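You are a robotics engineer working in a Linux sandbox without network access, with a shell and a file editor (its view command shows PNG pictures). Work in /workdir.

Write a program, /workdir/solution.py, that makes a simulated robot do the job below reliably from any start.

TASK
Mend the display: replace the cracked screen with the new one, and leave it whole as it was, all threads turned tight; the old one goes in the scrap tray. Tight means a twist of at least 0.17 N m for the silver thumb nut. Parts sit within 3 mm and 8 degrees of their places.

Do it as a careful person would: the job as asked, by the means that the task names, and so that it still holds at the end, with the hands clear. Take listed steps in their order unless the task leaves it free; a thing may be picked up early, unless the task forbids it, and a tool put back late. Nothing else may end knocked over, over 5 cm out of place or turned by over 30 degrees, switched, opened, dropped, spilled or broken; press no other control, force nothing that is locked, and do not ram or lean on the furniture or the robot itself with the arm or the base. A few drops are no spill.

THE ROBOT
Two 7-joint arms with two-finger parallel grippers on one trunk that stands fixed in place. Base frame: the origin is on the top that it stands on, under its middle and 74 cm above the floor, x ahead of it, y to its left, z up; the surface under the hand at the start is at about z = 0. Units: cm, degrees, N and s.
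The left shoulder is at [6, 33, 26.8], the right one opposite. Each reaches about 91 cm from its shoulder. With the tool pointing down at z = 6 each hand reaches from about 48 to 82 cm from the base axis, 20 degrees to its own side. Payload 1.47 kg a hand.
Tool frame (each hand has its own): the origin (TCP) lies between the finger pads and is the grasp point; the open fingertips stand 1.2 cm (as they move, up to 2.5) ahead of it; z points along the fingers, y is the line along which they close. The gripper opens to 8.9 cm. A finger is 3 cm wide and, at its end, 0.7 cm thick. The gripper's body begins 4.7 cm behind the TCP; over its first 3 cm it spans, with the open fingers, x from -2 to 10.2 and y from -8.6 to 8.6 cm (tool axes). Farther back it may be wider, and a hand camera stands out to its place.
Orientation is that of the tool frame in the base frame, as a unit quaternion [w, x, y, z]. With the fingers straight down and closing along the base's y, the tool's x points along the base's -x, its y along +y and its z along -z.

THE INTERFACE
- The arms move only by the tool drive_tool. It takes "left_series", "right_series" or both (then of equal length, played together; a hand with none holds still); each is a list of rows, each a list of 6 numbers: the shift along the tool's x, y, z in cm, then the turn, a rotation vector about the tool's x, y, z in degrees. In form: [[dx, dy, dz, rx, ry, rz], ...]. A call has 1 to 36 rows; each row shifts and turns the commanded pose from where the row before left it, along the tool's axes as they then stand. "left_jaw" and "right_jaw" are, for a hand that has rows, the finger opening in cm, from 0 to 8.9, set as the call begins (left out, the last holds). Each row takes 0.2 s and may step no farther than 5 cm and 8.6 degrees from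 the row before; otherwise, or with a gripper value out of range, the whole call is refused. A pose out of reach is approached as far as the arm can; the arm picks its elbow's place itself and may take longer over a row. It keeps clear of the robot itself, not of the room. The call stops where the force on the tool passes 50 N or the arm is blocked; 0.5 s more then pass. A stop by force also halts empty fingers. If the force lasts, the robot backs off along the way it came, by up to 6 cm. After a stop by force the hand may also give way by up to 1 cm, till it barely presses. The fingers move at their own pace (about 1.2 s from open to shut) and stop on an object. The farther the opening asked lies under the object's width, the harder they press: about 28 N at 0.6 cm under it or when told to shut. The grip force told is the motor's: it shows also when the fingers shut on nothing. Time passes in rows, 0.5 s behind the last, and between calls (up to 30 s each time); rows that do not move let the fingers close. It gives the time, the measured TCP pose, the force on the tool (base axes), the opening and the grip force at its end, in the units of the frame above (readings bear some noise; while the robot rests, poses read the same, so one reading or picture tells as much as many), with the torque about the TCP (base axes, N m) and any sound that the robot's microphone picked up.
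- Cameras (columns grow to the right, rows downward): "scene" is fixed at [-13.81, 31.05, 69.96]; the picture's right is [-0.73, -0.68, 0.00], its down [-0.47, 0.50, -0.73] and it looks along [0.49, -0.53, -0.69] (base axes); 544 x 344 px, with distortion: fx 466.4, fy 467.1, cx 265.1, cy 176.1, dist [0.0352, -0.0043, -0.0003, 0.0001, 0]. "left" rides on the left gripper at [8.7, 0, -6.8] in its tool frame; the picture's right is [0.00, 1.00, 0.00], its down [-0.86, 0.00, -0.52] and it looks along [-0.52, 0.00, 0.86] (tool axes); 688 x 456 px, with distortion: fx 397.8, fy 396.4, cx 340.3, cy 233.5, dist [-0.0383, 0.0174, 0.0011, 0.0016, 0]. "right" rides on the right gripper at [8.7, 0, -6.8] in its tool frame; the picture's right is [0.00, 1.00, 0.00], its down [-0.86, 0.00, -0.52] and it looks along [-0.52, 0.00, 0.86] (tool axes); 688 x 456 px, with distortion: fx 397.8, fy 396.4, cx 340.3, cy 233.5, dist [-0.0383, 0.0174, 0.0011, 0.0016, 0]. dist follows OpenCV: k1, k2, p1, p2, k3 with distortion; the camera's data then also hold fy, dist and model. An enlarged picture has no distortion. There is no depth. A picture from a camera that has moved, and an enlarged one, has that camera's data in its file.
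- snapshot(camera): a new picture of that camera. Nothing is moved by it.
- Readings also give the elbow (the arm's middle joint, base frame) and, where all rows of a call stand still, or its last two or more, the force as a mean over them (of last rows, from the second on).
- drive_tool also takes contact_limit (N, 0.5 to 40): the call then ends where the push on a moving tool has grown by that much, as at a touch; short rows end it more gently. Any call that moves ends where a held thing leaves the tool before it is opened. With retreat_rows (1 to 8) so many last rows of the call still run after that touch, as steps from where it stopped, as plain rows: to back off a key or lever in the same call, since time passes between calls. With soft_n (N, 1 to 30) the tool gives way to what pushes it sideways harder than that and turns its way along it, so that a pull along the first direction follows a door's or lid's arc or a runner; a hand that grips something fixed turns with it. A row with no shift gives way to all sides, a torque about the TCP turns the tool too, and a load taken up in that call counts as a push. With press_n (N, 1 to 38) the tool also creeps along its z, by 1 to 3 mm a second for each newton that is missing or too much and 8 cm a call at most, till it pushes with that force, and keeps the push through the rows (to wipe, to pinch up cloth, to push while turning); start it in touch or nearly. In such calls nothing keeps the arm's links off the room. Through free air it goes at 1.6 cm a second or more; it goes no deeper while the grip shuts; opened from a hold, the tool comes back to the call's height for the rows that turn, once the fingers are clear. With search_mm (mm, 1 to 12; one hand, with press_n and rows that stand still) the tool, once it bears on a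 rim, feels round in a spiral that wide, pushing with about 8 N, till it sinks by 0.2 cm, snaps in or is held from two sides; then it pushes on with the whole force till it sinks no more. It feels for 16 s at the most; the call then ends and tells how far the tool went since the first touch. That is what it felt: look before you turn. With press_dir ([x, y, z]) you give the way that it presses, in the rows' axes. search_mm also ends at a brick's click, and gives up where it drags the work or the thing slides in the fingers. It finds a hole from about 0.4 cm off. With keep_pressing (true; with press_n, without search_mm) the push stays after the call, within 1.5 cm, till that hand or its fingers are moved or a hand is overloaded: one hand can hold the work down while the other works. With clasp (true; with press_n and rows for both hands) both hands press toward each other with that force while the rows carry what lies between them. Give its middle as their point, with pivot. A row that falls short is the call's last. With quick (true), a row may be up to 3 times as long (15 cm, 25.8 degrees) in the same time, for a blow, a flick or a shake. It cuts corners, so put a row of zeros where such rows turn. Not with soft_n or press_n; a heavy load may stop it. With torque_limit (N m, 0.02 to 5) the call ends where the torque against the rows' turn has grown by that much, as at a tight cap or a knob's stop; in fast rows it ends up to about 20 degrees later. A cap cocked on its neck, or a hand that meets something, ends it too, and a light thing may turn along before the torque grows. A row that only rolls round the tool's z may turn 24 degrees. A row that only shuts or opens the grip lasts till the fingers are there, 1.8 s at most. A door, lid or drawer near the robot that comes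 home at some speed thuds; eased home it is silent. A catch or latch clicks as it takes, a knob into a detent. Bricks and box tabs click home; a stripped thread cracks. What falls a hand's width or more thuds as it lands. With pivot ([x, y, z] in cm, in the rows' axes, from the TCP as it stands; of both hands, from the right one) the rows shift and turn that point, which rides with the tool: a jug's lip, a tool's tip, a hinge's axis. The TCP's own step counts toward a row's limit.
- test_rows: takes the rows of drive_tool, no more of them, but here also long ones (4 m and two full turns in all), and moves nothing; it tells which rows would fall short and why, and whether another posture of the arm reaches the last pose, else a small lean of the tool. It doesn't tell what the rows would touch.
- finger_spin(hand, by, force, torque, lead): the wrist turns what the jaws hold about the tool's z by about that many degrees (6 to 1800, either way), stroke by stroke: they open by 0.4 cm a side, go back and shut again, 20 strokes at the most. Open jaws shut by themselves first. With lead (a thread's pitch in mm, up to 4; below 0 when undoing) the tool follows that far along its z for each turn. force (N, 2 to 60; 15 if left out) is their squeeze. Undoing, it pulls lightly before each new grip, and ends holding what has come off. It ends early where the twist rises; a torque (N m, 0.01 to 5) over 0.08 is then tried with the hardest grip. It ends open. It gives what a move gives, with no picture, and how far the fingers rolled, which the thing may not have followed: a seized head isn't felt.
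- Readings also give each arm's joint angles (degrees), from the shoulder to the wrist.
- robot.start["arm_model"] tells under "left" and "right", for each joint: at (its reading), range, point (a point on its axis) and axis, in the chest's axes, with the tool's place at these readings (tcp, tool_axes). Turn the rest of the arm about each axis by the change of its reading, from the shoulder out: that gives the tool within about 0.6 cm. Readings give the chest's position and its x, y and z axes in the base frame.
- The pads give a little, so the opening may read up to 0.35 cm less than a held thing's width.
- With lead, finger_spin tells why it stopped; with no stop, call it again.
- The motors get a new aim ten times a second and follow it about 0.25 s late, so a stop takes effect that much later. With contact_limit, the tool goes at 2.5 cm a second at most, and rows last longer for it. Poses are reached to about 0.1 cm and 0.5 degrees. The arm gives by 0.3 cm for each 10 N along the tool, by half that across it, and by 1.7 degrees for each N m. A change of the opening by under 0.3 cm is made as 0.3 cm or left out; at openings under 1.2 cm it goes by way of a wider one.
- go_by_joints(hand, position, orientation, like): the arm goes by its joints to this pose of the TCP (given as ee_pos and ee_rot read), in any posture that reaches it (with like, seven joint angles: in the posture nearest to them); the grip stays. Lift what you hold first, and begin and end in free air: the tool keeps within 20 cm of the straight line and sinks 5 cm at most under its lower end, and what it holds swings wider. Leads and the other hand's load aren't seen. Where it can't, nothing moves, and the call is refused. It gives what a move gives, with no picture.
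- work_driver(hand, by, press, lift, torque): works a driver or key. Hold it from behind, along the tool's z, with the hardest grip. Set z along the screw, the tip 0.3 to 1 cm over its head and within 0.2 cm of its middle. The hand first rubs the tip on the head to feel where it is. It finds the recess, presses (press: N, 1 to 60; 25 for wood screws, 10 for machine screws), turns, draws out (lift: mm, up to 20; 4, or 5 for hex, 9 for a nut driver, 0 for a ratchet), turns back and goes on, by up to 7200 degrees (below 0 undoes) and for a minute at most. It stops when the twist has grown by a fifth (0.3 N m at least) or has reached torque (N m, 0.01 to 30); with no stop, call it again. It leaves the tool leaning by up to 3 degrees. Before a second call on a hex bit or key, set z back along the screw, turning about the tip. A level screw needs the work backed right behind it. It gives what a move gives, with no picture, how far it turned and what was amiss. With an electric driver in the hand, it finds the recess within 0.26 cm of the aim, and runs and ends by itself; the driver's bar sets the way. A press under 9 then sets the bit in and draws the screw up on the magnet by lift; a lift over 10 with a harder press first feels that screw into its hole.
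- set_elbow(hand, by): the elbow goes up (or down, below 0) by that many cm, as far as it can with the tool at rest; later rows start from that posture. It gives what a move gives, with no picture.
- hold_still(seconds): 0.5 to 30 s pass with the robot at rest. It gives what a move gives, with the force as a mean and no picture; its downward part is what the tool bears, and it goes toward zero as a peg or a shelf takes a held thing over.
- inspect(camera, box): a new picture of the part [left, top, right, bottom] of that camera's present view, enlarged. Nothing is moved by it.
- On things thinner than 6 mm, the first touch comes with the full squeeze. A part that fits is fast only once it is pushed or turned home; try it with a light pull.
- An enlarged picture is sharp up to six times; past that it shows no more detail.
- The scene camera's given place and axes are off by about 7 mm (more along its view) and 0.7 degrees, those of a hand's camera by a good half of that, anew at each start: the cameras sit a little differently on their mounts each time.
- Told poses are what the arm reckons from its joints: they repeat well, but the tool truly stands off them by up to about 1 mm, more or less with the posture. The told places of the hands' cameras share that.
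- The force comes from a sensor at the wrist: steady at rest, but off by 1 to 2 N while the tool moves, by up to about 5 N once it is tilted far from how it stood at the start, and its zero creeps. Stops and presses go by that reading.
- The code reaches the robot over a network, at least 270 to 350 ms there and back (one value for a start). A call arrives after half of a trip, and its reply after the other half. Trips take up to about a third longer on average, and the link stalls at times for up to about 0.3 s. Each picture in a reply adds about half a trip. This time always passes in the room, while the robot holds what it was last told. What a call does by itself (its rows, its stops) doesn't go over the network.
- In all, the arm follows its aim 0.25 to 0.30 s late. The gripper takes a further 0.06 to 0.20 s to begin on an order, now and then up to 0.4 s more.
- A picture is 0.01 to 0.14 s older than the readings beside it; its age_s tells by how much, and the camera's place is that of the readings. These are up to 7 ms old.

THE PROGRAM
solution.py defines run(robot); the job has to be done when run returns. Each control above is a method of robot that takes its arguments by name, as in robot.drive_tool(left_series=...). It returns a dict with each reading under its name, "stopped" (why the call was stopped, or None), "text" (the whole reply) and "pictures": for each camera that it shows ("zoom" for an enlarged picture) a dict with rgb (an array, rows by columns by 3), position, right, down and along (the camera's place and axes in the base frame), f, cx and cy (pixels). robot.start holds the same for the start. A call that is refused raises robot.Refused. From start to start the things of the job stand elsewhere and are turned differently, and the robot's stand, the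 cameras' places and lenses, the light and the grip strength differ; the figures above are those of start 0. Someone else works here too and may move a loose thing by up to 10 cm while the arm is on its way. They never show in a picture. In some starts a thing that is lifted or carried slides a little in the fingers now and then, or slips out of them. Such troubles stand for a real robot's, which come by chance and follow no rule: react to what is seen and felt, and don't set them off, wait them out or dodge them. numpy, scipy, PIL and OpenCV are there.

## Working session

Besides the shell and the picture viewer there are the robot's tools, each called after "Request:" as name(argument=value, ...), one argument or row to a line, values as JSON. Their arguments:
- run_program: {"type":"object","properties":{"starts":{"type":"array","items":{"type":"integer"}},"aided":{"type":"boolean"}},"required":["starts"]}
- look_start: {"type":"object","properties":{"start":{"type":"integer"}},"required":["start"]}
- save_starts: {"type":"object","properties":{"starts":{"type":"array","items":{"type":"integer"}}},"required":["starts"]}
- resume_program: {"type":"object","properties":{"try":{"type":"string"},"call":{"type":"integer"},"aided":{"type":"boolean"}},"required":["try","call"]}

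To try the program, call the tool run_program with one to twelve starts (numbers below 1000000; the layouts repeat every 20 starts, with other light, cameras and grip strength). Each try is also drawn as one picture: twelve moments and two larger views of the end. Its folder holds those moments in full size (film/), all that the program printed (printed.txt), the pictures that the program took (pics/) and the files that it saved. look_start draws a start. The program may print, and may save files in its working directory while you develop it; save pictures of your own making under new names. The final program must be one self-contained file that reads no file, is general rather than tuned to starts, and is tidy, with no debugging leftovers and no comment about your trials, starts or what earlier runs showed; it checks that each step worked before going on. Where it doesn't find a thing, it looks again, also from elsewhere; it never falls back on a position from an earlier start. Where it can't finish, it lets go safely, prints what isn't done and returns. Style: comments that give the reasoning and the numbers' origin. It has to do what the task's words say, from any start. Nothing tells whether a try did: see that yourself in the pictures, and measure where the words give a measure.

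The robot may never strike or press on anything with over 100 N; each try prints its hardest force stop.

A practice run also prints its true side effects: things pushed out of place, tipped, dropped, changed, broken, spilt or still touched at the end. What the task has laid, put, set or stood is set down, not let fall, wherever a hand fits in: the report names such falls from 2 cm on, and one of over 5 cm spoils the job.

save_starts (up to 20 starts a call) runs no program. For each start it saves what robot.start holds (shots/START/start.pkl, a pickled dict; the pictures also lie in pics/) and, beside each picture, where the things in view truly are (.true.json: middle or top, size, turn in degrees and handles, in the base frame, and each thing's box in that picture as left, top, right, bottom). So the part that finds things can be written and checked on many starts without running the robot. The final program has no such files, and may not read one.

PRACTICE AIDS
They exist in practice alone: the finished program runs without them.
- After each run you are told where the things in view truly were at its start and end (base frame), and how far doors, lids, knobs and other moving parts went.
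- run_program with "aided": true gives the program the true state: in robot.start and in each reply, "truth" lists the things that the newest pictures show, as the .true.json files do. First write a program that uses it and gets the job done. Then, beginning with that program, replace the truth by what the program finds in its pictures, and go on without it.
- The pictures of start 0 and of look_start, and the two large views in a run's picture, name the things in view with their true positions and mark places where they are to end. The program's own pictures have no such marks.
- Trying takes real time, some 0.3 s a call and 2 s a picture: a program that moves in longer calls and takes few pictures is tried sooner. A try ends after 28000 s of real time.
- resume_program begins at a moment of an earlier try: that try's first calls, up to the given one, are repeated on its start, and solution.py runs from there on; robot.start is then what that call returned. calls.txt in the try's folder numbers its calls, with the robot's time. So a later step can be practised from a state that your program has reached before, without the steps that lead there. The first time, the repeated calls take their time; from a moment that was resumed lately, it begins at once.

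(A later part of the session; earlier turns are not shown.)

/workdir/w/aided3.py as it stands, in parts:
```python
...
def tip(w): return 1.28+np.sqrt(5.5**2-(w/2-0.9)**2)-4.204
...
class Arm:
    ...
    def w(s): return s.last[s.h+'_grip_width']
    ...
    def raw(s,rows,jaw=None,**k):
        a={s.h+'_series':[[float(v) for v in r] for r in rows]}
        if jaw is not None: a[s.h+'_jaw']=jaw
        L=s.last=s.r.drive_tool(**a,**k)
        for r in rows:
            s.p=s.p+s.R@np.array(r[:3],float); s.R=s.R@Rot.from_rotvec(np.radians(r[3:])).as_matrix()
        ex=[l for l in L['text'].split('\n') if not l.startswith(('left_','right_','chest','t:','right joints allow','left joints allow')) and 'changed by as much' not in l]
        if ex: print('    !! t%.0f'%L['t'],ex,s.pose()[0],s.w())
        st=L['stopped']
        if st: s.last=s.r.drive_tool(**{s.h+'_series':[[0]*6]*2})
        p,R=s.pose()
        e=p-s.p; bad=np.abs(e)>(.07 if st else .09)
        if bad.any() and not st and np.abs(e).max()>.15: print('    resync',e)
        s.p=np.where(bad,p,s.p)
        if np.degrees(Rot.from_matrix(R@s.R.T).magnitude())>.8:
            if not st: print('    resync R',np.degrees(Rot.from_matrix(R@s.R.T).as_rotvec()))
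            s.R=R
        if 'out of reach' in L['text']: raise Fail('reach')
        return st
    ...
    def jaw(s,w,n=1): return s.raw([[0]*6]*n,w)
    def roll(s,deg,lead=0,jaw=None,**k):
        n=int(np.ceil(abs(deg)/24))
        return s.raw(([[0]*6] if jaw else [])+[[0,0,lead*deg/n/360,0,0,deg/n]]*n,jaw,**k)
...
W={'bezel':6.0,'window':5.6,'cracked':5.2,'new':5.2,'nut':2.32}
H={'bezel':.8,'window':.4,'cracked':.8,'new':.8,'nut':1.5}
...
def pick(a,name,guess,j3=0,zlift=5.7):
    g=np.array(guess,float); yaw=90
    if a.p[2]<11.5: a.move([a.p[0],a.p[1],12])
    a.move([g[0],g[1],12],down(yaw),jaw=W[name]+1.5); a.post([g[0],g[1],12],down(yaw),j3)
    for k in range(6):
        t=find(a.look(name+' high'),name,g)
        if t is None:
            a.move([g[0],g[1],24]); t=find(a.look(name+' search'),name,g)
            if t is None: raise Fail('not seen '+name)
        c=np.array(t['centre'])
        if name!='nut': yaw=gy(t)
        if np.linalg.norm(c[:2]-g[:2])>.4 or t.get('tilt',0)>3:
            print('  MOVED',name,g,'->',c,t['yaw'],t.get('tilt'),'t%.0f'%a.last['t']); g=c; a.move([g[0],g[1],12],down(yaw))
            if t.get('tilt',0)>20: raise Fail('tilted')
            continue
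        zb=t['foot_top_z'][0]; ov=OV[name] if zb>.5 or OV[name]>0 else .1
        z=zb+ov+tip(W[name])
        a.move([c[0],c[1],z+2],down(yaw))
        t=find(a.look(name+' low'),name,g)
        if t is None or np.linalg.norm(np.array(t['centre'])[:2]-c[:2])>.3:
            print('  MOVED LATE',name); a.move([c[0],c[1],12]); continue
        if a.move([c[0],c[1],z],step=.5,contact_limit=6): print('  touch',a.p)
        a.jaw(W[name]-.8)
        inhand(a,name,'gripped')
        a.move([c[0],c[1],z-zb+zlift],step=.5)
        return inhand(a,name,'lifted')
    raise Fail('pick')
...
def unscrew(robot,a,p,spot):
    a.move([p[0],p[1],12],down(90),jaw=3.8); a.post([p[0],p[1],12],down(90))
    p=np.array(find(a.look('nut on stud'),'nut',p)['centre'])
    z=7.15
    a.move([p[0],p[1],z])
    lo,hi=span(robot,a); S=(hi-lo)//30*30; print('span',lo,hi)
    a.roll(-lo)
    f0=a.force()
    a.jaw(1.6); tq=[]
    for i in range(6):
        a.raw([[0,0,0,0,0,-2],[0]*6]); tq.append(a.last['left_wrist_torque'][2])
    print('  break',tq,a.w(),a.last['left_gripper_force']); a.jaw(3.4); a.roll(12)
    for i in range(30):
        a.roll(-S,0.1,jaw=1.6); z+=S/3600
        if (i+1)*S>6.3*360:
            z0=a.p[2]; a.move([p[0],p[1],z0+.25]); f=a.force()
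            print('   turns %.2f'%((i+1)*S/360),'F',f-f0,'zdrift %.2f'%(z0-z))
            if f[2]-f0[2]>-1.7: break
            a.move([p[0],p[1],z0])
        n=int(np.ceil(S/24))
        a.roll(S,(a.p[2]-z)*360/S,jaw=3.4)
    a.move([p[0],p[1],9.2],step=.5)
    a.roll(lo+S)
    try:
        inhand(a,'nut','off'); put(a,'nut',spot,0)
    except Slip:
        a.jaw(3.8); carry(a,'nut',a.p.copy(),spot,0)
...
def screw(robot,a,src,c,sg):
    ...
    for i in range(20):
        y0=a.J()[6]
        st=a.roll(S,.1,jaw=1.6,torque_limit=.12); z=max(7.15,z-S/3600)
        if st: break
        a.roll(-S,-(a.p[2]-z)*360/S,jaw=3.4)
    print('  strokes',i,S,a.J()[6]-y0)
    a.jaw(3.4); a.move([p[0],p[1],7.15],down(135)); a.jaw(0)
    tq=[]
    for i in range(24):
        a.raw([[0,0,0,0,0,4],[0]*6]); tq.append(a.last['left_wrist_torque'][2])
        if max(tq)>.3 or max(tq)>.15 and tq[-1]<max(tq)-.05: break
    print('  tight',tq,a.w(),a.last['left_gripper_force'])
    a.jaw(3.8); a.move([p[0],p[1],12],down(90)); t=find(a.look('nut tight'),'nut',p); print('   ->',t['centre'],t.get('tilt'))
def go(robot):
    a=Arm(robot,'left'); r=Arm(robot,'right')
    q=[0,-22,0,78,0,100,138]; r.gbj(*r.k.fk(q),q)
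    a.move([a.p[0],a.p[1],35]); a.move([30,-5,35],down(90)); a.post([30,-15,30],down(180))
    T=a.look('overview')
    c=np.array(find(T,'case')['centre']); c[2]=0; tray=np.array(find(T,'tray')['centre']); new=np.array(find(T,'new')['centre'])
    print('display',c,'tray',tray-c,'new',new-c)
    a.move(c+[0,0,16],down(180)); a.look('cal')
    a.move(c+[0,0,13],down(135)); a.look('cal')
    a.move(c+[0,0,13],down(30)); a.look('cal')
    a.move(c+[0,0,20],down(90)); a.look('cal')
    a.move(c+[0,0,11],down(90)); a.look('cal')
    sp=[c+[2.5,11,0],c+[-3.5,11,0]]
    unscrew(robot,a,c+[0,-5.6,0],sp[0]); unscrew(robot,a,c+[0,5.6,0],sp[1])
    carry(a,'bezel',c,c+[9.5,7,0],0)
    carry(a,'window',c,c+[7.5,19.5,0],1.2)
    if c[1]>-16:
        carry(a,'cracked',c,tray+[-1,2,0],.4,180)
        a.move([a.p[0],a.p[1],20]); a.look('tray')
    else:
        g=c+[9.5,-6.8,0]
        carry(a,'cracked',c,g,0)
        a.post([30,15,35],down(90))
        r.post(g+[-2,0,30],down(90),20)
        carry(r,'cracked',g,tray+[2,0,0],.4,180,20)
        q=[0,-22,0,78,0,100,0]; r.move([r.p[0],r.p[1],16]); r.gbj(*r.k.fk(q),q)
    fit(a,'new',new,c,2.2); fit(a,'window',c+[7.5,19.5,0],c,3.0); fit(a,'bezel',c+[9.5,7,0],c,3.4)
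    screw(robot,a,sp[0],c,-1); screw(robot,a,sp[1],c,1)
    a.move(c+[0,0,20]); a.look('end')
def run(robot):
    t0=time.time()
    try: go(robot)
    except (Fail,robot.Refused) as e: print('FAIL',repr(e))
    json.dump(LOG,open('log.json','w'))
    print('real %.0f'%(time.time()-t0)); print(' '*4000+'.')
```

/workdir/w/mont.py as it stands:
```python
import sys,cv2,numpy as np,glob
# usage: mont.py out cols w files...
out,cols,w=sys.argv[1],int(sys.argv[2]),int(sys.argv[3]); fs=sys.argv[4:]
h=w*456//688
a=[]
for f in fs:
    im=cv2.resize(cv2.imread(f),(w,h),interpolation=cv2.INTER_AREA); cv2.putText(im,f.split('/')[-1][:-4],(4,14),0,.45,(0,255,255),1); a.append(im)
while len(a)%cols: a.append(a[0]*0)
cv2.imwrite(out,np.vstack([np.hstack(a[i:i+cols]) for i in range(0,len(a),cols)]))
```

```bash
cd /workdir; for d in runs/015_*; do echo $d; cut -c1-250 $d/printed.txt | sed 's/  */ /g'; done
```

```text
runs/015_start0
display [ 28. -14. 0.] tray [ 3.5 -20. 1.1] new [-2.5 19.5 1.6]
span -120 165
 break [-0.02, 0.05, -0.05, -0.05, -0.04, -0.04] 2.24 25.8
 resync [0.05 0.04 0.16]
 resync [ 0.02 -0.01 0.16]
 turns 6.75 F [-0.16 0.12 -0.07] zdrift -0.00
 resync [ 0.01 -0.09 0.17]
 held nut off t119 [-0.1 0.1 2.37] tilt 0 w 2.32 26.8
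 resync [ 0.02 0.04 -0.16]
 held nut over t122 [0.04 0.02 2.21] tilt 0 w 2.32 26.5
 put nut dz 0.02 True
 -> ([30.5, -2.9, 0.8], 31.0, 0)
span -120 165
 break [0.0, 0.05, -0.04, -0.05, -0.05, -0.04] 2.24 25.7
 resync [0.01 0. 0.15]
 turns 6.75 F [-0.05 -0.2 0.13] zdrift -0.00
 held nut off t225 [0.03 0.14 2.23] tilt 0 w 2.19 27.0
 held nut over t227 [0. 0.07 2.2 ] tilt 0 w 2.19 27.0
 put nut dz -0.02 True
 -> ([24.5, -3.0, 0.8], 22.0, 0)
 held bezel gripped t245 [-0.02 0.1 1.99] tilt 0 w 5.99 27.2
 held bezel lifted t248 [-0.04 0.09 2.01] tilt 0 w 5.99 27.3
 held bezel over t250 [-0. 0.06 1.97] tilt 0 w 5.99 27.0
 put bezel dz 0.01 True
 -> ([37.5, -7.0, 0.4], -90.0, 0)
 held window gripped t269 [-0.02 0.04 1.81] tilt 0 w 5.59 27.0
 held window lifted t271 [0. 0.1 1.78] tilt 0 w 5.59 26.9
 held window over t274 [0.05 0.03 1.82] tilt 0 w 5.59 27.8
 put window dz -0.02 True
 -> ([35.5, 5.6, 1.4], -90.0, 0)
 held cracked gripped t293 [0. 0.04 2.14] tilt 0 w 5.21 26.7
 held cracked lifted t295 [0.04 0.07 2.15] tilt 0 w 5.21 27.2
 held cracked over t299 [-0.15 -0. 2.2 ] tilt 0 w 5.21 27.2
 resync [ 0.01 -0.05 0.23]
 put cracked dz 0.74 True
 -> ([30.5, -31.7, 0.8], 0.0, 0)
 held new gripped t324 [-0.01 0. 2.16] tilt 0 w 5.21 27.1
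 held new lifted t327 [0.02 0.02 2.18] tilt 0 w 5.21 27.7
 held new over studs t330 [-0.02 0.06 2.17] tilt 0 w 5.21 27.3
 fit new dz 0.03 True
 held new seated t338 [-0.05 0.07 2.2 ] tilt 0 w 5.21 27.3
 held window gripped t353 [-0.01 0. 1.74] tilt 0 w 5.59 27.5
 held window lifted t356 [0.09 0. 1.73] tilt 0 w 5.59 26.9
 held window over studs t359 [0.02 0.01 1.66] tilt 0 w 5.59 27.0
 fit window dz 0.09 True
 held window seated t367 [0.09 0.04 1.75] tilt 0 w 5.59 27.0
 held bezel gripped t382 [0.01 0. 1.99] tilt 0 w 5.99 27.1
 held bezel lifted t385 [0.09 0.02 2. ] tilt 0 w 5.99 27.7
 held bezel over studs t388 [-0.01 0.1 1.88] tilt 0 w 5.99 27.6
 fit bezel dz 0.07 True
 held bezel seated t395 [0.08 0.02 1.95] tilt 0 w 5.99 27.3
 held nut gripped t409 [-0.02 0.1 2.19] tilt 0 w 2.32 27.0
 held nut lifted t413 [-0.02 0.1 2.27] tilt 0 w 2.32 27.0
 held nut over stud t417 [-0.01 0.08 2.31] tilt 0 w 2.32 27.1
 nut on dz -0.02 True
 held nut set t425 [0.02 0.1 2.19] tilt 0 w 2.32 27.5
 resync [-0.15 0.02 -0.05]
 resync [-0.17 -0.02 -0.07]
 resync [ 0.2 0. -0.05]
 resync [-0.15 0. -0.12]
 resync [0.17 0.02 0.02]
 resync [-0.09 0.01 -0.15]
 !! t501 ['stopped in row 3 (left hand): the torque grew by the amount asked; the commanded pose is now the measured one'] [ 28.01 -19.56 7.13] 2.4
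 strokes 8 270 -5.800000000000011
 resync [-0.16 -0.03 -0.05]
 resync [ 0.19 0.08 -0.05]
 tight [0.11, 0.14, 0.16, 0.15, 0.21, 0.28, 0.33] 2.24 28.0
 resync [-0.13 -0.16 0.02]
 -> [28.0, -19.6, 4.9] 0
 held nut gripped t532 [0.02 0.1 2.24] tilt 0 w 2.19 27.1
 held nut lifted t536 [0.1 0.07 2.27] tilt 0 w 2.19 27.0
 held nut over stud t539 [0.06 0.02 2.29] tilt 0 w 2.19 27.2
 nut on dz 0.36 True
 !! t562 ['the left tool went since the first touch: [0.12, -0.09, 0.01]', 'stopped in row 3 (left hand): it sank and bears again, or is held from two sides; the commanded pose is now the measured one'] [28.16 -8.4 7.85] 2.19
 nut on2 dz 0.06
 held nut set t563 [0.1 0.04 2.25] tilt 1 w 2.19 26.9
 resync R [0.11 0.8 0.46]
 resync [ 0.15 -0.02 -0.01]
 !! t636 ['stopped in row 3 (left hand): the torque grew by the amount asked; the commanded pose is now the measured one'] [28.05 -8.39 7.14] 2.19
 strokes 8 270 -12.500000000000014
 tight [0.15, 0.19, 0.23, 0.23, 0.18, 0.1] 2.35 27.7
 -> [28.0, -8.4, 4.9] 0
real 391
 
runs/015_start2
display [ 28. -19. 0.] tray [ 3.5 -20. 1.1] new [-2.5 19.5 1.6]
span -120 165
 break [0.0, 0.04, 0.03, -0.04, -0.04, -0.03] 2.24 16.6
 turns 6.75 F [-0.02 -0.24 0.01] zdrift -0.00
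 held nut off t121 [ 0. -0.04 2.29] tilt 0 w 2.24 16.0
 held nut over t124 [ 0.03 -0.03 2.27] tilt 0 w 2.24 16.4
 put nut dz -0.01 True
 -> ([30.6, -8.0, 0.8], 22.0, 0)
span -120 165
 break [0.0, 0.03, 0.05, -0.04, -0.05, -0.03] 2.24 16.7
 turns 6.75 F [-0.39 0. -0.04] zdrift 0.00
 held nut off t230 [-0.01 -0.06 2.22] tilt 0 w 2.2 16.1
 held nut over t232 [ 0.03 -0.03 2.25] tilt 0 w 2.2 16.8
 put nut dz -0.01 True
 -> ([24.5, -8.0, 0.8], 23.0, 0)
 held bezel gripped t251 [-0.03 0.04 1.95] tilt 0 w 6.01 27.1
 held bezel lifted t254 [-0.04 -0.01 1.93] tilt 0 w 6.01 27.6
 held bezel over t256 [-0.08 -0.09 1.94] tilt 0 w 6.01 26.9
 put bezel dz 0.00 True
 -> ([37.4, -12.0, 0.4], -90.0, 0)
 held window gripped t275 [0.02 0.01 1.71] tilt 0 w 5.61 27.1
 held window lifted t278 [0.04 0.05 1.7 ] tilt 0 w 5.61 27.2
 held window over t280 [-0.03 -0.03 1.7 ] tilt 0 w 5.61 27.4
 put window dz 0.01 True
 -> ([35.4, 0.5, 1.4], -90.0, 0)
 held cracked gripped t300 [-0.02 -0.02 2.17] tilt 0 w 5.19 27.3
 held cracked lifted t303 [-0.09 -0.03 2.19] tilt 0 w 5.19 27.7
 held cracked over t305 [-0.13 -0.08 2.12] tilt 0 w 5.19 27.9
 put cracked dz 0.05 True
 -> ([37.5, -25.8, 0.4], -90.0, 0)
 held cracked gripped t330 [-0.03 0.02 2.14] tilt 0 w 5.19 27.1
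 held cracked lifted t334 [ 0.01 -0.05 2.09] tilt 0 w 5.19 26.8
 held cracked over t338 [0.05 0.03 2.12] tilt 0 w 5.19 27.6
 put cracked dz 0.04 True
 -> ([33.4, -39.0, 0.8], 0.0, 0)
 held new gripped t366 [ 0. -0.01 2.19] tilt 0 w 5.19 27.2
 held new lifted t369 [0.03 0. 2.22] tilt 0 w 5.19 27.3
 held new over studs t372 [-0.01 -0.06 2.19] tilt 0 w 5.19 27.6
 fit new dz 0.00 True
 held new seated t382 [-0.06 0.01 2.19] tilt 0 w 5.19 27.1
 held window gripped t397 [ 0.03 -0.01 1.73] tilt 0 w 5.61 26.9
 held window lifted t400 [ 0.02 -0.01 1.64] tilt 0 w 5.61 26.9
 held window over studs t403 [-0.02 -0.03 1.66] tilt 0 w 5.61 27.4
 fit window dz 0.09 True
 held window seated t411 [0.01 0.03 1.75] tilt 0 w 5.61 26.8
 held bezel gripped t425 [-0.06 0.02 1.94] tilt 0 w 6.01 27.0
 held bezel lifted t429 [0. 0.01 2.17] tilt 1 w 6.01 27.3
 held bezel over studs t431 [0.04 0.02 2.12] tilt 1 w 6.01 27.2
 fit bezel dz 0.02 True
 held bezel seated t438 [-0.08 0.02 2.14] tilt 1 w 6.01 27.7
 held nut gripped t453 [ 0.03 -0.03 2.19] tilt 2 w 2.24 21.3
 held nut lifted t457 [ 0.04 -0.03 2.27] tilt 2 w 2.24 22.2
 held nut over stud t461 [0. 0. 2.28] tilt 2 w 2.24 21.7
 nut on dz 0.03 True
 held nut set t469 [0.01 0.02 2.21] tilt 1 w 2.2 22.0
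 !! t543 ['stopped in row 3 (left hand): the torque grew by the amount asked; the commanded pose is now the measured one'] [ 27.98 -24.57 7.09] 2.2
 strokes 8 270 -9.5
 tight [0.18, 0.14, 0.1] 2.35 28.6
 -> [28.0, -24.6, 4.9] 0
 held nut gripped t570 [0.03 0.01 2.15] tilt 1 w 2.2 21.9
 held nut lifted t574 [-0.02 -0.03 2.27] tilt 1 w 2.2 22.0
 held nut over stud t577 [ 0.04 -0.06 2.16] tilt 1 w 2.2 21.4
 nut on dz 0.11 True
 held nut set t585 [-0.02 0.03 2.17] tilt 0 w 2.2 22.1
 resync [ 0.03 0.01 -0.16]
 !! t660 ['stopped in row 3 (left hand): the torque grew by the amount asked; the commanded pose is now the measured one'] [ 28.06 -13.39 7.08] 2.24
 strokes 8 270 -11.599999999999994
 tight [0.18, 0.14, 0.1] 2.35 28.0
 -> [28.1, -13.4, 4.9] 0
real 392
 
```

```bash
cd /workdir && python - <<'E'
s=open('solution.py').read()
s=s.replace("bad=np.abs(e)>(.07 if st else .09)","bad=np.abs(e)>(.07 if st else np.array([.25,.25,.1]))")
s=s.replace("np.abs(e).max()>.15: print","np.abs(e).max()>.2: print")
s=s.replace("tray+[-1,2,0]","tray+[-1.5,.7,0]")
s=s.replace("""    for i in range(24):
        a.raw([[0,0,0,0,0,4],[0]*6]); tq.append(a.last['left_wrist_torque'][2])
        if max(tq)>.3 or max(tq)>.15 and tq[-1]<max(tq)-.05: break
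    print('  tight',tq,a.w(),a.last['left_gripper_force'])""","""    ws=[]
    for i in range(26):
        a.raw([[0,0,0,0,0,3]]); tq.append(int(round(100*a.last['left_wrist_torque'][2]))); ws.append(int(round(a.w()*100-200)))
        if max(tq)>34: break
    print('  tight',*tq,'|',a.last['left_gripper_force']); print('  width',*ws)""")
s=s.replace("""    for i in range(6):
        a.raw([[0,0,0,0,0,-2],[0]*6]); tq.append(a.last['left_wrist_torque'][2])
    print('  break',tq,a.w(),a.last['left_gripper_force']); a.jaw(3.4); a.roll(12)
""","").replace("a.jaw(1.6); tq=[]\n","pass\n")
s=s.replace("jaw=1.6","jaw=1.3").replace("a.jaw(W[name]-.8)","a.jaw(W[name]-1.05)")
open('solution.py','w').write(s)
E
cp solution.py w/aided3.py
```

```text
(no output)
```

Request:
run_program(
  starts=[1,3,4,5,6,7,9,10],
  aided=true,
)

```text
start 1: the program ran to its end; ended at 636 s after 333 calls; force stops 0; side effects: none; picture: runs/016_start1/film.png
truly, at the start (base frame, cm): new screen middle [20.5, 5.5, 1.6], turned -87.0 degrees; clear cover window middle [23.0, -14.0, 3.2], turned -90.0 degrees; black front bezel middle [23.0, -14.0, 3.8], turned -90.0 degrees; silver thumb nut middle [23.0, -8.4, 4.9], turned -90.0 degrees; silver thumb nut middle [23.0, -19.6, 4.9], turned -90.0 degrees; cracked screen middle [23.0, -14.0, 2.6], turned -90.0 degrees; scrap tray top [26.5, -34.0, 0.4], turned -90.0 degrees; scrap tray middle [26.5, -34.0, 1.1], turned -90.0 degrees; display leaflet middle [50.2, -23.0, 13.3], turned -97.0 degrees; panel back case middle [23.0, -14.0, 2.9], turned -90.0 degrees; black stop cap middle [36.5, 22.5, 0.9], turned -90.0 degrees; yellow die spring middle [30.5, 22.5, 1.9], turned -90.0 degrees
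truly, at the end (base frame, cm): new screen middle [23.0, -14.0, 2.6], turned -91.0 degrees; clear cover window middle [23.1, -14.0, 3.2], turned -91.0 degrees; black front bezel middle [23.0, -14.0, 3.8], turned -91.0 degrees; silver thumb nut middle [23.1, -8.4, 4.9], turned -12.0 degrees; silver thumb nut middle [22.9, -19.6, 4.9], turned -17.0 degrees; cracked screen middle [25.0, -33.3, 0.8], turned 0.0 degrees; scrap tray top [26.5, -34.0, 0.4], turned -90.0 degrees; panel back case middle [23.0, -14.0, 2.9], turned -91.0 degrees; scrap tray middle [26.5, -34.0, 1.1], turned -90.0 degrees; display leaflet middle [50.2, -23.0, 13.3], turned -97.0 degrees; pilot punch middle [23.9, 20.6, 1.8], turned -90.0 degrees; steel dowel middle [18.9, 22.6, 2.0], turned -90.0 degrees; yellow die spring middle [30.5, 22.5, 1.9], turned -90.0 degrees; square punch middle [23.9, 24.6, 1.8], turned -90.0 degrees
                                                                                                                                                                                                                                                                                                                                                                                                                                                                                                                                                                                                                                                                                                                                                                                                                                                                                                                                                                                                                                                                                                                                                                                                                                                                                                                                                                                                                                                                                                                                          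                                                                                                                                                                                                                                                                                                                                                                                                                                                                                                                                                                                                                                                                                                                                                                                                                                                                                                                                                                                                                                                        .

start 3: the program ran to its end; ended at 625 s after 334 calls; force stops 0; side effects: none; picture: runs/016_start3/film.png
truly, at the start (base frame, cm): new screen middle [20.5, 5.5, 1.6], turned -87.0 degrees; clear cover window middle [23.0, -14.0, 3.2], turned -90.0 degrees; black front bezel middle [23.0, -14.0, 3.8], turned -90.0 degrees; silver thumb nut middle [23.0, -8.4, 4.9], turned -90.0 degrees; silver thumb nut middle [23.0, -19.6, 4.9], turned -90.0 degrees; cracked screen middle [23.0, -14.0, 2.6], turned -90.0 degrees; scrap tray top [26.5, -34.0, 0.4], turned -90.0 degrees; display leaflet middle [54.0, -22.9, 13.3], turned -98.0 degrees; scrap tray middle [26.5, -34.0, 1.1], turned -90.0 degrees; panel back case middle [23.0, -14.0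, 2.9], turned -90.0 degrees; black stop cap middle [36.5, 22.5, 0.9], turned -90.0 degrees; yellow die spring middle [30.5, 22.5, 1.9], turned -90.0 degrees; pilot punch middle [23.9, 20.6, 1.8], turned -90.0 degrees; black stop cap middle [36.5, 29.0, 0.9], turned -90.0 degrees; square punch middle [23.9, 24.6, 1.8], turned -90.0 degrees; yellow die spring middle [30.5, 29.0, 1.9], turned -90.0 degrees
truly, at the end (base frame, cm): new screen middle [23.1, -14.0, 2.6], turned -91.0 degrees; clear cover window middle [23.0, -14.1, 3.2], turned -91.0 degrees; black front bezel middle [23.0, -14.0, 3.8], turned -91.0 degrees; silver thumb nut middle [23.1, -8.4, 4.9], turned -17.0 degrees; silver thumb nut middle [22.9, -19.6, 4.9], turned -15.0 degrees; cracked screen middle [25.1, -33.3, 0.8], turned 0.0 degrees; scrap tray top [26.5, -34.0, 0.4], turned -90.0 degrees; panel back case middle [23.0, -14.0, 2.9], turned -91.0 degrees; scrap tray middle [26.5, -34.0, 1.1], turned -90.0 degrees; display leaflet middle [54.0, -22.9, 13.3], turned -98.0 degrees; pilot punch middle [23.9, 20.6, 1.8], turned -90.0 degrees; steel dowel middle [18.9, 22.6, 2.0], turned -90.0 degrees; yellow die spring middle [30.5, 22.5, 1.9], turned -90.0 degrees; square punch middle [23.9, 24.6, 1.8], turned -90.0 degrees; black stop cap middle [36.5, 22.5, 0.9], turned -90.0 degrees
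                                                                                                                                                                                                                                                                                                                                                                                                                                                                                                                                                                                                                                                                                                                                                                                                                                                                                                                                                                                                                                                                                                                                                                                                                                                                                                                                                                                                                                                                                                                                                                                                                                                                                                                                                                                                                                                                                                                                                                                                                                                                                                                                                                                                                                                                                                                                                                                                                                                                                                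                                                                                                  .

start 4: the program ran to its end; ended at 669 s after 339 calls; force stops 0; side effects: none; picture: runs/016_start4/film.png
truly, at the start (base frame, cm): new screen middle [20.5, 5.5, 1.6], turned -87.0 degrees; clear cover window middle [23.0, -14.0, 3.2], turned -90.0 degrees; black front bezel middle [23.0, -14.0, 3.8], turned -90.0 degrees; silver thumb nut middle [23.0, -8.4, 4.9], turned -90.0 degrees; silver thumb nut middle [23.0, -19.6, 4.9], turned -90.0 degrees; cracked screen middle [23.0, -14.0, 2.6], turned -90.0 degrees; scrap tray top [26.5, -34.0, 0.4], turned -90.0 degrees; display leaflet middle [55.3, -21.1, 13.3], turned -96.0 degrees; scrap tray middle [26.5, -34.0, 1.1], turned -90.0 degrees; panel back case middle [23.0, -14.0, 2.9], turned -90.0 degrees; black stop cap middle [36.5, 22.5, 0.9], turned -90.0 degrees; yellow die spring middle [30.5, 22.5, 1.9], turned -90.0 degrees; pilot punch middle [23.9, 20.6, 1.8], turned -90.0 degrees; black stop cap middle [36.5, 29.0, 0.9], turned -90.0 degrees; square punch middle [23.9, 24.6, 1.8], turned -90.0 degrees; yellow die spring middle [30.5, 29.0, 1.9], turned -90.0 degrees
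truly, at the end (base frame, cm): new screen middle [22.9, -14.0, 2.6], turned -90.0 degrees; clear cover window middle [23.1, -14.1, 3.2], turned -90.0 degrees; black front bezel middle [23.1, -14.0, 3.8], turned -90.0 degrees; silver thumb nut middle [23.1, -8.4, 4.9], turned -26.0 degrees; silver thumb nut middle [22.9, -19.6, 4.9], turned -14.0 degrees; cracked screen middle [25.1, -33.3, 0.8], turned 0.0 degrees; scrap tray top [26.5, -34.0, 0.4], turned -90.0 degrees; panel back case middle [23.0, -14.0, 2.9], turned -91.0 degrees; scrap tray middle [26.5, -34.0, 1.1], turned -90.0 degrees; display leaflet middle [55.3, -21.1, 13.3], turned -96.0 degrees; pilot punch middle [23.9, 20.6, 1.8], turned -90.0 degrees; steel dowel middle [18.9, 22.6, 2.0], turned -90.0 degrees; yellow die spring middle [30.5, 22.5, 1.9], turned -90.0 degrees; square punch middle [23.9, 24.6, 1.8], turned -90.0 degrees; black stop cap middle [36.5, 22.5, 0.9], turned -90.0 degrees
                                                                                                                                                                                                                                                                                                                                                                                                                                                                                                                                                                                                                                                                                                                                                                                                                                                                                                                                                                                                                                                                                                                                                                                                                                                                                                                                                                                                                                                                           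                                                                                                                                                                                                                                                                                                                                                                                                                                                                                                                                                                                                                                                                                                                                                                                                                                                                                                                                                                                                                                                                                                                       .

start 5: the program ran to its end; ended at 708 s after 353 calls; force stops 0; side effects: none; picture: runs/016_start5/film.png
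truly, at the start (base frame, cm): new screen middle [25.5, -4.5, 1.6], turned -87.0 degrees; clear cover window middle [28.0, -24.0, 3.2], turned -90.0 degrees; black front bezel middle [28.0, -24.0, 3.8], turned -90.0 degrees; silver thumb nut middle [28.0, -18.4, 4.9], turned -90.0 degrees; silver thumb nut middle [28.0, -29.6, 4.9], turned -90.0 degrees; cracked screen middle [28.0, -24.0, 2.6], turned -90.0 degrees; scrap tray top [31.5, -44.0, 0.4], turned -90.0 degrees; scrap tray middle [31.5, -44.0, 1.1], turned -90.0 degrees; display leaflet middle [58.6, -11.9, 13.3], turned -81.0 degrees; pilot punch middle [28.9, 10.6, 1.8], turned -90.0 degrees; yellow die spring middle [35.5, 12.5, 1.9], turned -90.0 degrees; panel back case middle [28.0, -24.0, 2.9], turned -90.0 degrees; black stop cap middle [41.5, 12.5, 0.9], turned -90.0 degrees; square punch middle [28.9, 14.6, 1.8], turned -90.0 degrees; yellow die spring middle [35.5, 19.0, 1.9], turned -90.0 degrees; black stop cap middle [41.5, 19.0, 0.9], turned -90.0 degrees
truly, at the end (base frame, cm): new screen middle [27.9, -24.1, 2.6], turned -91.0 degrees; clear cover window middle [27.9, -24.0, 3.2], turned -90.0 degrees; black front bezel middle [27.9, -24.0, 3.8], turned -91.0 degrees; silver thumb nut middle [28.1, -18.4, 4.9], turned -14.0 degrees; silver thumb nut middle [27.9, -29.6, 4.9], turned -11.0 degrees; cracked screen middle [33.6, -44.0, 0.8], turned 0.0 degrees; scrap tray top [31.5, -44.0, 0.4], turned -90.0 degrees; panel back case middle [28.0, -24.0, 2.9], turned -91.0 degrees; scrap tray middle [31.5, -44.0, 1.1], turned -90.0 degrees; display leaflet middle [58.6, -11.9, 13.3], turned -81.0 degrees; pilot punch middle [28.9, 10.6, 1.8], turned -90.0 degrees; steel dowel middle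 [23.9, 12.6, 2.0], turned -90.0 degrees; yellow die spring middle [35.5, 12.5, 1.9], turned -90.0 degrees; square punch middle [28.9, 14.6, 1.8], turned -90.0 degrees; black stop cap middle [41.5, 12.5, 0.9], turned -90.0 degrees
                                                                                                                                                                                                                                                                                                                                                                                                                                                                                                                                                                                                                                                                                                                                                                                                                                                                                                                                                                                                                                                                                                                                                                                                                                                                                                                                                                                                                                                                                                                                                                                                                                                                                                                                                                                                                                                                                                                                                                                                                                                                                                                                                                                                                                                         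                                                                                                                                                                                                                                                                                                                                         .

start 6: the program ran to its end; ended at 647 s after 331 calls; force stops 0; side effects: none; picture: runs/016_start6/film.png
truly, at the start (base frame, cm): new screen middle [20.5, 5.5, 1.6], turned -87.0 degrees; clear cover window middle [23.0, -14.0, 3.2], turned -90.0 degrees; black front bezel middle [23.0, -14.0, 3.8], turned -90.0 degrees; silver thumb nut middle [23.0, -8.4, 4.9], turned -90.0 degrees; silver thumb nut middle [23.0, -19.6, 4.9], turned -90.0 degrees; cracked screen middle [23.0, -14.0, 2.6], turned -90.0 degrees; scrap tray top [26.5, -34.0, 0.4], turned -90.0 degrees; display leaflet middle [50.9, -8.3, 13.3], turned -96.0 degrees; scrap tray middle [26.5, -34.0, 1.1], turned -90.0 degrees; panel back case middle [23.0, -14.0, 2.9], turned -90.0 degrees; black stop cap middle [36.5, 22.5, 0.9], turned -90.0 degrees; pilot punch middle [23.9, 20.6, 1.8], turned -90.0 degrees
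truly, at the end (base frame, cm): new screen middle [23.0, -13.9, 2.6], turned -91.0 degrees; clear cover window middle [23.0, -14.0, 3.2], turned -91.0 degrees; black front bezel middle [23.0, -14.0, 3.8], turned -91.0 degrees; silver thumb nut middle [23.1, -8.4, 4.9], turned -17.0 degrees; silver thumb nut middle [23.0, -19.6, 4.9], turned -9.0 degrees; cracked screen middle [25.0, -33.3, 0.8], turned 0.0 degrees; scrap tray top [26.5, -34.0, 0.4], turned -90.0 degrees; panel back case middle [23.0, -14.0, 2.9], turned -91.0 degrees; scrap tray middle [26.5, -34.0, 1.1], turned -90.0 degrees; display leaflet middle [50.9, -8.3, 13.3], turned -96.0 degrees; pilot punch middle [23.9, 20.6, 1.8], turned -90.0 degrees; steel dowel middle [18.9, 22.6, 2.0], turned -90.0 degrees; yellow die spring middle [30.5, 22.5, 1.9], turned -90.0 degrees; square punch middle [23.9, 24.6, 1.8], turned -90.0 degrees; black stop cap middle [36.5, 22.5, 0.9], turned -90.0 degrees
                                                                                                                                                                                                                                                                                                                                                                                                                                                                                                                                                                                                                                                                                                                                                                                                                                                                                                                                                                                                                                                                                                                                                                                                                                                                                                                                                                                                                                                                             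                                                                                                                                                                                                                                                                                                                                                                                                                                                                                                                                                                                                                                                                                                                                                                                                                                                                                                                                                                                                                                                                                                                     .

start 7: the program ran to its end; ended at 345 s after 197 calls; force stops 0; side effects: none; picture: runs/016_start7/film.png
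truly, at the start (base frame, cm): new screen middle [20.5, 5.5, 1.6], turned -87.0 degrees; clear cover window middle [23.0, -14.0, 3.2], turned -90.0 degrees; black front bezel middle [23.0, -14.0, 3.8], turned -90.0 degrees; silver thumb nut middle [23.0, -8.4, 4.9], turned -90.0 degrees; silver thumb nut middle [23.0, -19.6, 4.9], turned -90.0 degrees; cracked screen middle [23.0, -14.0, 2.6], turned -90.0 degrees; scrap tray top [26.5, -34.0, 0.4], turned -90.0 degrees; display leaflet middle [53.8, -12.3, 13.3], turned -81.0 degrees; scrap tray middle [26.5, -34.0, 1.1], turned -90.0 degrees; panel back case middle [23.0, -14.0, 2.9], turned -90.0 degrees; black stop cap middle [36.5, 22.5, 0.9], turned -90.0 degrees; yellow die spring middle [30.5, 22.5, 1.9], turned -90.0 degrees; pilot punch middle [23.9, 20.6, 1.8], turned -90.0 degrees
truly, at the end (base frame, cm): new screen middle [22.7, -13.9, 4.2], turned -93.0 degrees; clear cover window middle [30.5, 5.4, 1.4], turned -90.0 degrees; black front bezel middle [32.4, -7.0, 0.4], turned -90.0 degrees; silver thumb nut middle [19.5, -3.0, 0.8], turned 23.0 degrees; silver thumb nut middle [25.5, -3.1, 0.8], turned 22.0 degrees; cracked screen middle [25.0, -33.4, 0.8], turned 0.0 degrees; scrap tray top [26.5, -34.0, 0.4], turned -90.0 degrees; panel back case middle [23.0, -14.0, 2.9], turned -90.0 degrees; scrap tray middle [26.5, -34.0, 1.1], turned -90.0 degrees; display leaflet middle [53.8, -12.3, 13.3], turned -81.0 degrees; pilot punch middle [23.9, 20.6, 1.8], turned -90.0 degrees; steel dowel middle [18.9, 22.6, 2.0], turned -90.0 degrees; yellow die spring middle [30.5, 22.5, 1.9], turned -90.0 degrees; square punch middle [23.9, 24.6, 1.8], turned -90.0 degrees; black stop cap middle [36.5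, 22.5, 0.9], turned -90.0 degrees; window punch middle [23.9, 29.2, 1.8], turned -90.0 degrees
                                                                                                                                                                                                                                                                                                                                                                                                                                                                                                                                                                                                                                                                                                                                                                                                                                                                                                                                                                                                                                                                                                                                                                                                                                                                                                                                                                                                                                                                                                                                                                                                                                                                                                                                                                                                                                                                                                                                                                                                                                                                                                                                                                                                                                                                                                                                                                                                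                                                                                                                                                                                                  .

start 9: the program ran to its end; ended at 701 s after 338 calls; force stops 0; side effects: none; picture: runs/016_start9/film.png
truly, at the start (base frame, cm): new screen middle [20.5, 5.5, 1.6], turned -87.0 degrees; clear cover window middle [23.0, -14.0, 3.2], turned -90.0 degrees; black front bezel middle [23.0, -14.0, 3.8], turned -90.0 degrees; silver thumb nut middle [23.0, -8.4, 4.9], turned -90.0 degrees; silver thumb nut middle [23.0, -19.6, 4.9], turned -90.0 degrees; cracked screen middle [23.0, -14.0, 2.6], turned -90.0 degrees; scrap tray top [26.5, -34.0, 0.4], turned -90.0 degrees; scrap tray middle [26.5, -34.0, 1.1], turned -90.0 degrees; display leaflet middle [49.5, -25.3, 13.3], turned -94.0 degrees; panel back case middle [23.0, -14.0, 2.9], turned -90.0 degrees; black stop cap middle [36.5, 22.5, 0.9], turned -90.0 degrees; yellow die spring middle [30.5, 22.5, 1.9], turned -90.0 degrees; pilot punch middle [23.9, 20.6, 1.8], turned -90.0 degrees; square punch middle [23.9, 24.6, 1.8], turned -90.0 degrees
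truly, at the end (base frame, cm): new screen middle [23.0, -14.0, 2.6], turned -91.0 degrees; clear cover window middle [23.0, -14.0, 3.2], turned -91.0 degrees; black front bezel middle [23.1, -13.9, 3.8], turned -91.0 degrees; silver thumb nut middle [23.1, -8.4, 4.9], turned -17.0 degrees; silver thumb nut middle [23.0, -19.6, 4.9], turned -17.0 degrees; cracked screen middle [25.0, -33.4, 0.8], turned 0.0 degrees; scrap tray top [26.5, -34.0, 0.4], turned -90.0 degrees; panel back case middle [23.0, -14.0, 2.9], turned -91.0 degrees; scrap tray middle [26.5, -34.0, 1.1], turned -90.0 degrees; display leaflet middle [49.5, -25.3, 13.3], turned -94.0 degrees; pilot punch middle [23.9, 20.6, 1.8], turned -90.0 degrees; steel dowel middle [18.9, 22.6, 2.0], turned -90.0 degrees; yellow die spring middle [30.5, 22.5, 1.9], turned -90.0 degrees; square punch middle [23.9, 24.6, 1.8], turned -90.0 degrees; black stop cap middle [36.5, 22.5, 0.9], turned -90.0 degrees
                                                                                                                                                                                                                                                                                                                                                                                                                                                                                                                                                                                                                                                                                                                                                                                                                                                                                                                                                                                                                                                                                                                                                                                                                                                                                                                                                                                                                                                                           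                                                                                                                                                                                                                                                                                                                                                                                                                                                                                                                                                                                                                                                                                                                                                                                                                                                                                                                                                                                                                                                                                                                       .

start 10: the program ran to its end; ended at 706 s after 366 calls; force stops 0; side effects: none; picture: runs/016_start10/film.png
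truly, at the start (base frame, cm): new screen middle [20.5, 0.5, 1.6], turned -87.0 degrees; clear cover window middle [23.0, -19.0, 3.2], turned -90.0 degrees; black front bezel middle [23.0, -19.0, 3.8], turned -90.0 degrees; silver thumb nut middle [23.0, -13.4, 4.9], turned -90.0 degrees; silver thumb nut middle [23.0, -24.6, 4.9], turned -90.0 degrees; cracked screen middle [23.0, -19.0, 2.6], turned -90.0 degrees; scrap tray top [26.5, -39.0, 0.4], turned -90.0 degrees; display leaflet middle [55.6, -18.2, 13.3], turned -90.0 degrees; scrap tray middle [26.5, -39.0, 1.1], turned -90.0 degrees; panel back case middle [23.0, -19.0, 2.9], turned -90.0 degrees; pilot punch middle [23.9, 15.6, 1.8], turned -90.0 degrees
truly, at the end (base frame, cm): new screen middle [23.0, -19.0, 2.6], turned -90.0 degrees; clear cover window middle [23.1, -19.0, 3.2], turned -90.0 degrees; black front bezel middle [23.1, -19.0, 3.8], turned -90.0 degrees; silver thumb nut middle [23.1, -13.4, 4.9], turned -17.0 degrees; silver thumb nut middle [22.9, -24.6, 4.9], turned -29.0 degrees; cracked screen middle [28.4, -39.0, 0.8], turned 0.0 degrees; scrap tray top [26.5, -39.0, 0.4], turned -90.0 degrees; panel back case middle [23.0, -19.0, 2.9], turned -91.0 degrees; scrap tray middle [26.5, -39.0, 1.1], turned -90.0 degrees; display leaflet middle [55.6, -18.2, 13.3], turned -90.0 degrees; pilot punch middle [23.9, 15.6, 1.8], turned -90.0 degrees; steel dowel middle [18.9, 17.6, 2.0], turned -90.0 degrees; yellow die spring middle [30.5, 17.5, 1.9], turned -90.0 degrees; square punch middle [23.9, 19.6, 1.8], turned -90.0 degrees; black stop cap middle [36.5, 17.5, 0.9], turned -90.0 degrees
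                                                                                                                                                                                                                                                                                                                                                                                                                                                                                                                                                                                                                                                                                                                                                                                                                                                                                                                                                                                                                                                                                                                                                                                                                                                                                                                                                                                                                                                                                                                                                                                                                                                                                                                                                                                                                                                                                                                                                                                                                                                                                                                                                                                                                                                                                                                                                                                                                                                                                                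                                                                                                  .
```

```bash
cd /workdir; cat > w/sum.py <<'E'
import sys,re,glob
for d in sys.argv[1:]:
    print('==',d); prev=None
    for l in open(d+'/printed.txt'):
        l=re.sub(' +',' ',l.rstrip())
        m=re.match(r' held (\w+) (.*) t\d+ \[(.*)\] tilt (\d+)',l)
        if m:
            o=[float(v) for v in m.group(3).split()]
            if m.group(2) in('gripped','off'): prev=o
            if abs(o[0]-prev[0])>.17 or abs(o[2]-prev[2])>.15 or int(m.group(4))>1: print(l[:120])
            continue
        if re.match(r' (put|fit|nut on) .*dz -?0\.[01]\d True',l) or l.startswith(('span',' ->',' turns',' strokes')) or 'torque grew' in l or not l.strip(' .'): continue
        print(l[:220])
E
python w/sum.py runs/016_*
```

```text
== runs/016_start1
display [ 23. -14. 0.] tray [ 3.5 -20. 1.1] new [-2.5 19.5 1.6]
 resync [ 0.02 -0.01 0.23]
 tight 15 10 2 5 1 -3 19 24 23 28 31 33 34 41 | 27.8
 width 40 35 35 33 28 23 23 21 23 23 23 23 23 23
 resync R [-0.07 -0.09 0.82]
 tight 24 21 18 15 14 11 7 2 -4 16 28 37 | 28.1
 width 40 40 40 40 35 35 33 33 28 23 23 23
 resync R [ 0.08 0.08 -0.81]
real 447
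== runs/016_start10
display [ 23. -19. 0.] tray [ 3.5 -20. 1.1] new [-2.5 19.5 1.6]
 nut on dz 0.35 True
 !! t461 ['the left tool went since the first touch: [0.12, 0.1, 0.0]'] [ 23.08 -24.54 7.81] 2.2
 resync [ 0.18 0.09 -0.25]
 nut on2 dz 0.10
 resync [ 0.38 0.18 -0.35]
 resync [ 0. 0.21 -0.12]
 resync [-0.26 0.08 0.01]
 resync [ 0.3 0.24 -0.12]
 resync [-0.31 0.07 0.08]
 resync [0.32 0.21 0.03]
 resync [-0.32 0.09 0.05]
 resync [ 0.29 0.21 -0.11]
 resync [-0.28 0.1 0.04]
 resync [ 0.3 0.22 -0.04]
 resync R [ 0.14 -0.49 0.73]
 tight 17 21 21 23 27 23 19 18 13 13 7 5 2 -3 17 26 28 35 | 27.5
 width 37 37 37 37 37 39 39 39 39 37 37 32 32 28 24 24 24 24
 resync R [-0.08 0.57 -0.65]
 MOVED LATE nut
 MOVED nut [19.5 -8. 0. ] -> [13.8 -4.9 0.8] 22.0 0 t580
 resync R [-0.07 -0.09 0.8 ]
 tight 17 12 13 9 6 2 -4 14 20 26 26 31 33 38 | 27.4
 width 39 39 37 37 32 32 24 24 20 20 24 24 24 24
 resync R [ 0.08 -0.24 -0.81]
real 494
== runs/016_start3
display [ 23. -14. 0.] tray [ 3.5 -20. 1.1] new [-2.5 19.5 1.6]
 tight 21 17 17 17 12 4 3 -1 6 24 26 19 39 | 28.6
 width 40 40 40 40 36 36 32 28 24 20 20 24 24
 resync R [0.16 0.01 0.82]
 tight 17 13 12 9 5 4 -3 7 19 26 29 28 32 39 | 28.0
 width 40 40 40 36 36 32 28 24 20 24 24 24 24 24
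 resync R [-0.25 0.07 -0.82]
real 438
== runs/016_start4
display [ 23. -14. 0.] tray [ 3.5 -20. 1.1] new [-2.5 19.5 1.6]
 resync [ 0. 0. -0.24]
 resync R [-0.03 0.32 0.98]
 tight 15 10 9 4 -5 -5 16 22 25 29 31 30 36 | 28.2
 width 41 38 38 31 28 24 24 21 24 24 24 24 24
 resync R [ 0.01 0. -0.98]
 nut on dz 0.29 True
 !! t559 ['the left tool went since the first touch: [-0.06, -0.13, -0.01]', 'stopped in row 3 (left hand): it sank and bears again, or is held from two sides; the commanded pose is now the measured one'] [22.98 -8.49 7.
 nut on2 dz 0.09
 resync R [0.08 0.08 0.89]
 tight 17 15 17 20 16 15 15 8 7 2 0 -5 19 24 26 28 38 | 27.8
 width 41 41 41 41 41 41 41 38 38 31 28 24 21 21 24 24 24
real 461
== runs/016_start5
display [ 28. -24. 0.] tray [ 3.5 -20. 1.1] new [-2.5 19.5 1.6]
 fit window dz 2.02 True
 !! t414 ['the left tool went since the first touch: [0.0, 0.18, 0.0]'] [ 27.9 -23.92 4.95] 5.59
 resync [ 0. 0.12 -2. ]
 fit2 window dz 0.02 True
 resync R [-0.06 -0.1 0.84]
 tight 4 -1 19 18 18 21 25 26 25 27 32 35 | 28.3
 width 29 26 26 26 26 26 18 18 18 18 26 26
 resync R [0.15 0.06 0.82]
 tight 21 19 19 14 12 8 5 -2 23 30 29 34 35 | 28.7
 width 41 41 41 37 37 33 29 26 26 18 26 26 26
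real 484
== runs/016_start6
display [ 23. -14. 0.] tray [ 3.5 -20. 1.1] new [-2.5 19.5 1.6]
 resync [-0.01 -0.01 0.23]
 tight 22 17 15 10 3 6 1 -3 15 26 35 | 28.3
 width 40 40 40 36 36 32 32 28 24 24 24
 nut on dz 0.31 True
 !! t549 ['the left tool went since the first touch: [0.01, 0.09, -0.01]'] [23.04 -8.3 7.78] 2.2
 resync [-0.06 0.06 -0.26]
 nut on2 dz 0.05
 resync [ 0.01 0.03 -0.22]
 resync R [-0.41 0.4 -0.74]
 resync R [0.16 0.02 0.82]
 tight 1 -5 9 11 16 15 18 21 22 32 27 31 32 37 | 27.9
 width 28 24 24 24 24 24 20 20 20 24 24 24 24 24
 resync R [ 0. -0.01 -0.82]
real 445
== runs/016_start7
display [ 23. -14. 0.] tray [ 3.5 -20. 1.1] new [-2.5 19.5 1.6]
 !! t227 ['stopped in row 4 (left hand): the held thing left the tool; the commanded pose is now the measured one'] [32.45 -6.9 8.03] 4.96
 LOST bezel over ([33.0, -6.5, 0.4], -90.0, 0) 4.96
 MOVED bezel [32.5 -6.91 8.06] -> [33. -6.5 0.4] -90.0 0 t234
 !! t326 ['stopped in row 7 (left hand): the held thing left the tool; the commanded pose is now the measured one'] [ 22.89 -14.05 8.29] 3.59
 LOST new over studs ([22.7, -13.9, 4.2], -93.0, 14) 4.11
 MOVED new [ 22.9 -14. 8.26] -> [ 22.7 -13.9 4.2] -93.0 14 t335
 MOVED new [ 22.7 -13.9 4.2] -> [ 22.7 -13.9 4.2] -93.0 14 t337
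 MOVED new [ 22.7 -13.9 4.2] -> [ 22.7 -13.9 4.2] -93.0 14 t338
 MOVED new [ 22.7 -13.9 4.2] -> [ 22.7 -13.9 4.2] -93.0 14 t340
 MOVED new [ 22.7 -13.9 4.2] -> [ 22.7 -13.9 4.2] -93.0 14 t341
 MOVED new [ 22.7 -13.9 4.2] -> [ 22.7 -13.9 4.2] -93.0 14 t343
FAIL Fail('pick')
real 255
== runs/016_start9
display [ 23. -14. 0.] tray [ 3.5 -20. 1.1] new [-2.5 19.5 1.6]
 fit bezel dz 1.60 True
 !! t420 ['the left tool went since the first touch: [0.01, 0.26, 0.01]'] [ 22.99 -13.93 5.8 ] 6.01
 resync [-0.01 0.23 -1.59]
 resync R [-0. -0.16 -1.62]
 fit2 bezel dz 0.04 True
 resync [0.15 0.28 0.03]
 resync [-0.01 0.02 -0.2 ]
 resync R [0.16 0.01 0.82]
 tight 18 14 9 7 4 1 -6 15 23 30 30 33 33 35 | 28.0
 width 39 39 35 35 35 31 25 25 21 25 25 25 25 25
 resync R [-0.24 -0.08 -0.81]
 resync R [ 0.01 -0.16 0.81]
 tight 17 16 14 10 9 5 1 -4 20 23 25 29 32 36 | 28.0
 width 39 39 39 35 35 31 29 25 25 21 25 25 25 25
 resync R [-0.09 0.08 -0.81]
real 483
```

```bash
cd /workdir && python - <<'E'
s=open('solution.py').read()
s=s.replace("if max(tq)>34: break","if max(tq)>28: break")
s=s.replace("; print('  width',*ws)","")
s=s.replace("if not st: print('    resync R'","if 0: print('    resync R'")
s=s.replace("if np.linalg.norm(c[:2]-g[:2])>.4 or t.get('tilt',0)>3:","if np.linalg.norm(c[:2]-g[:2])>.4 or t.get('tilt',0)>3 and k==0:")
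s=s.replace("z=zb+ov+tip(W[name])","zb=c[2]-H[name]/2; z=zb+ov+tip(W[name])")
s=s.replace("print(' '*4000+'.')","print(' '*3100+'.')")
open('solution.py','w').write(s)
E
cp solution.py w/aided3.py; python w/mont.py w/a.png 2 688 $(ls runs/016_start7/pics/*_left.png | tail -8 | head -4)
```

```text
(no output)
```

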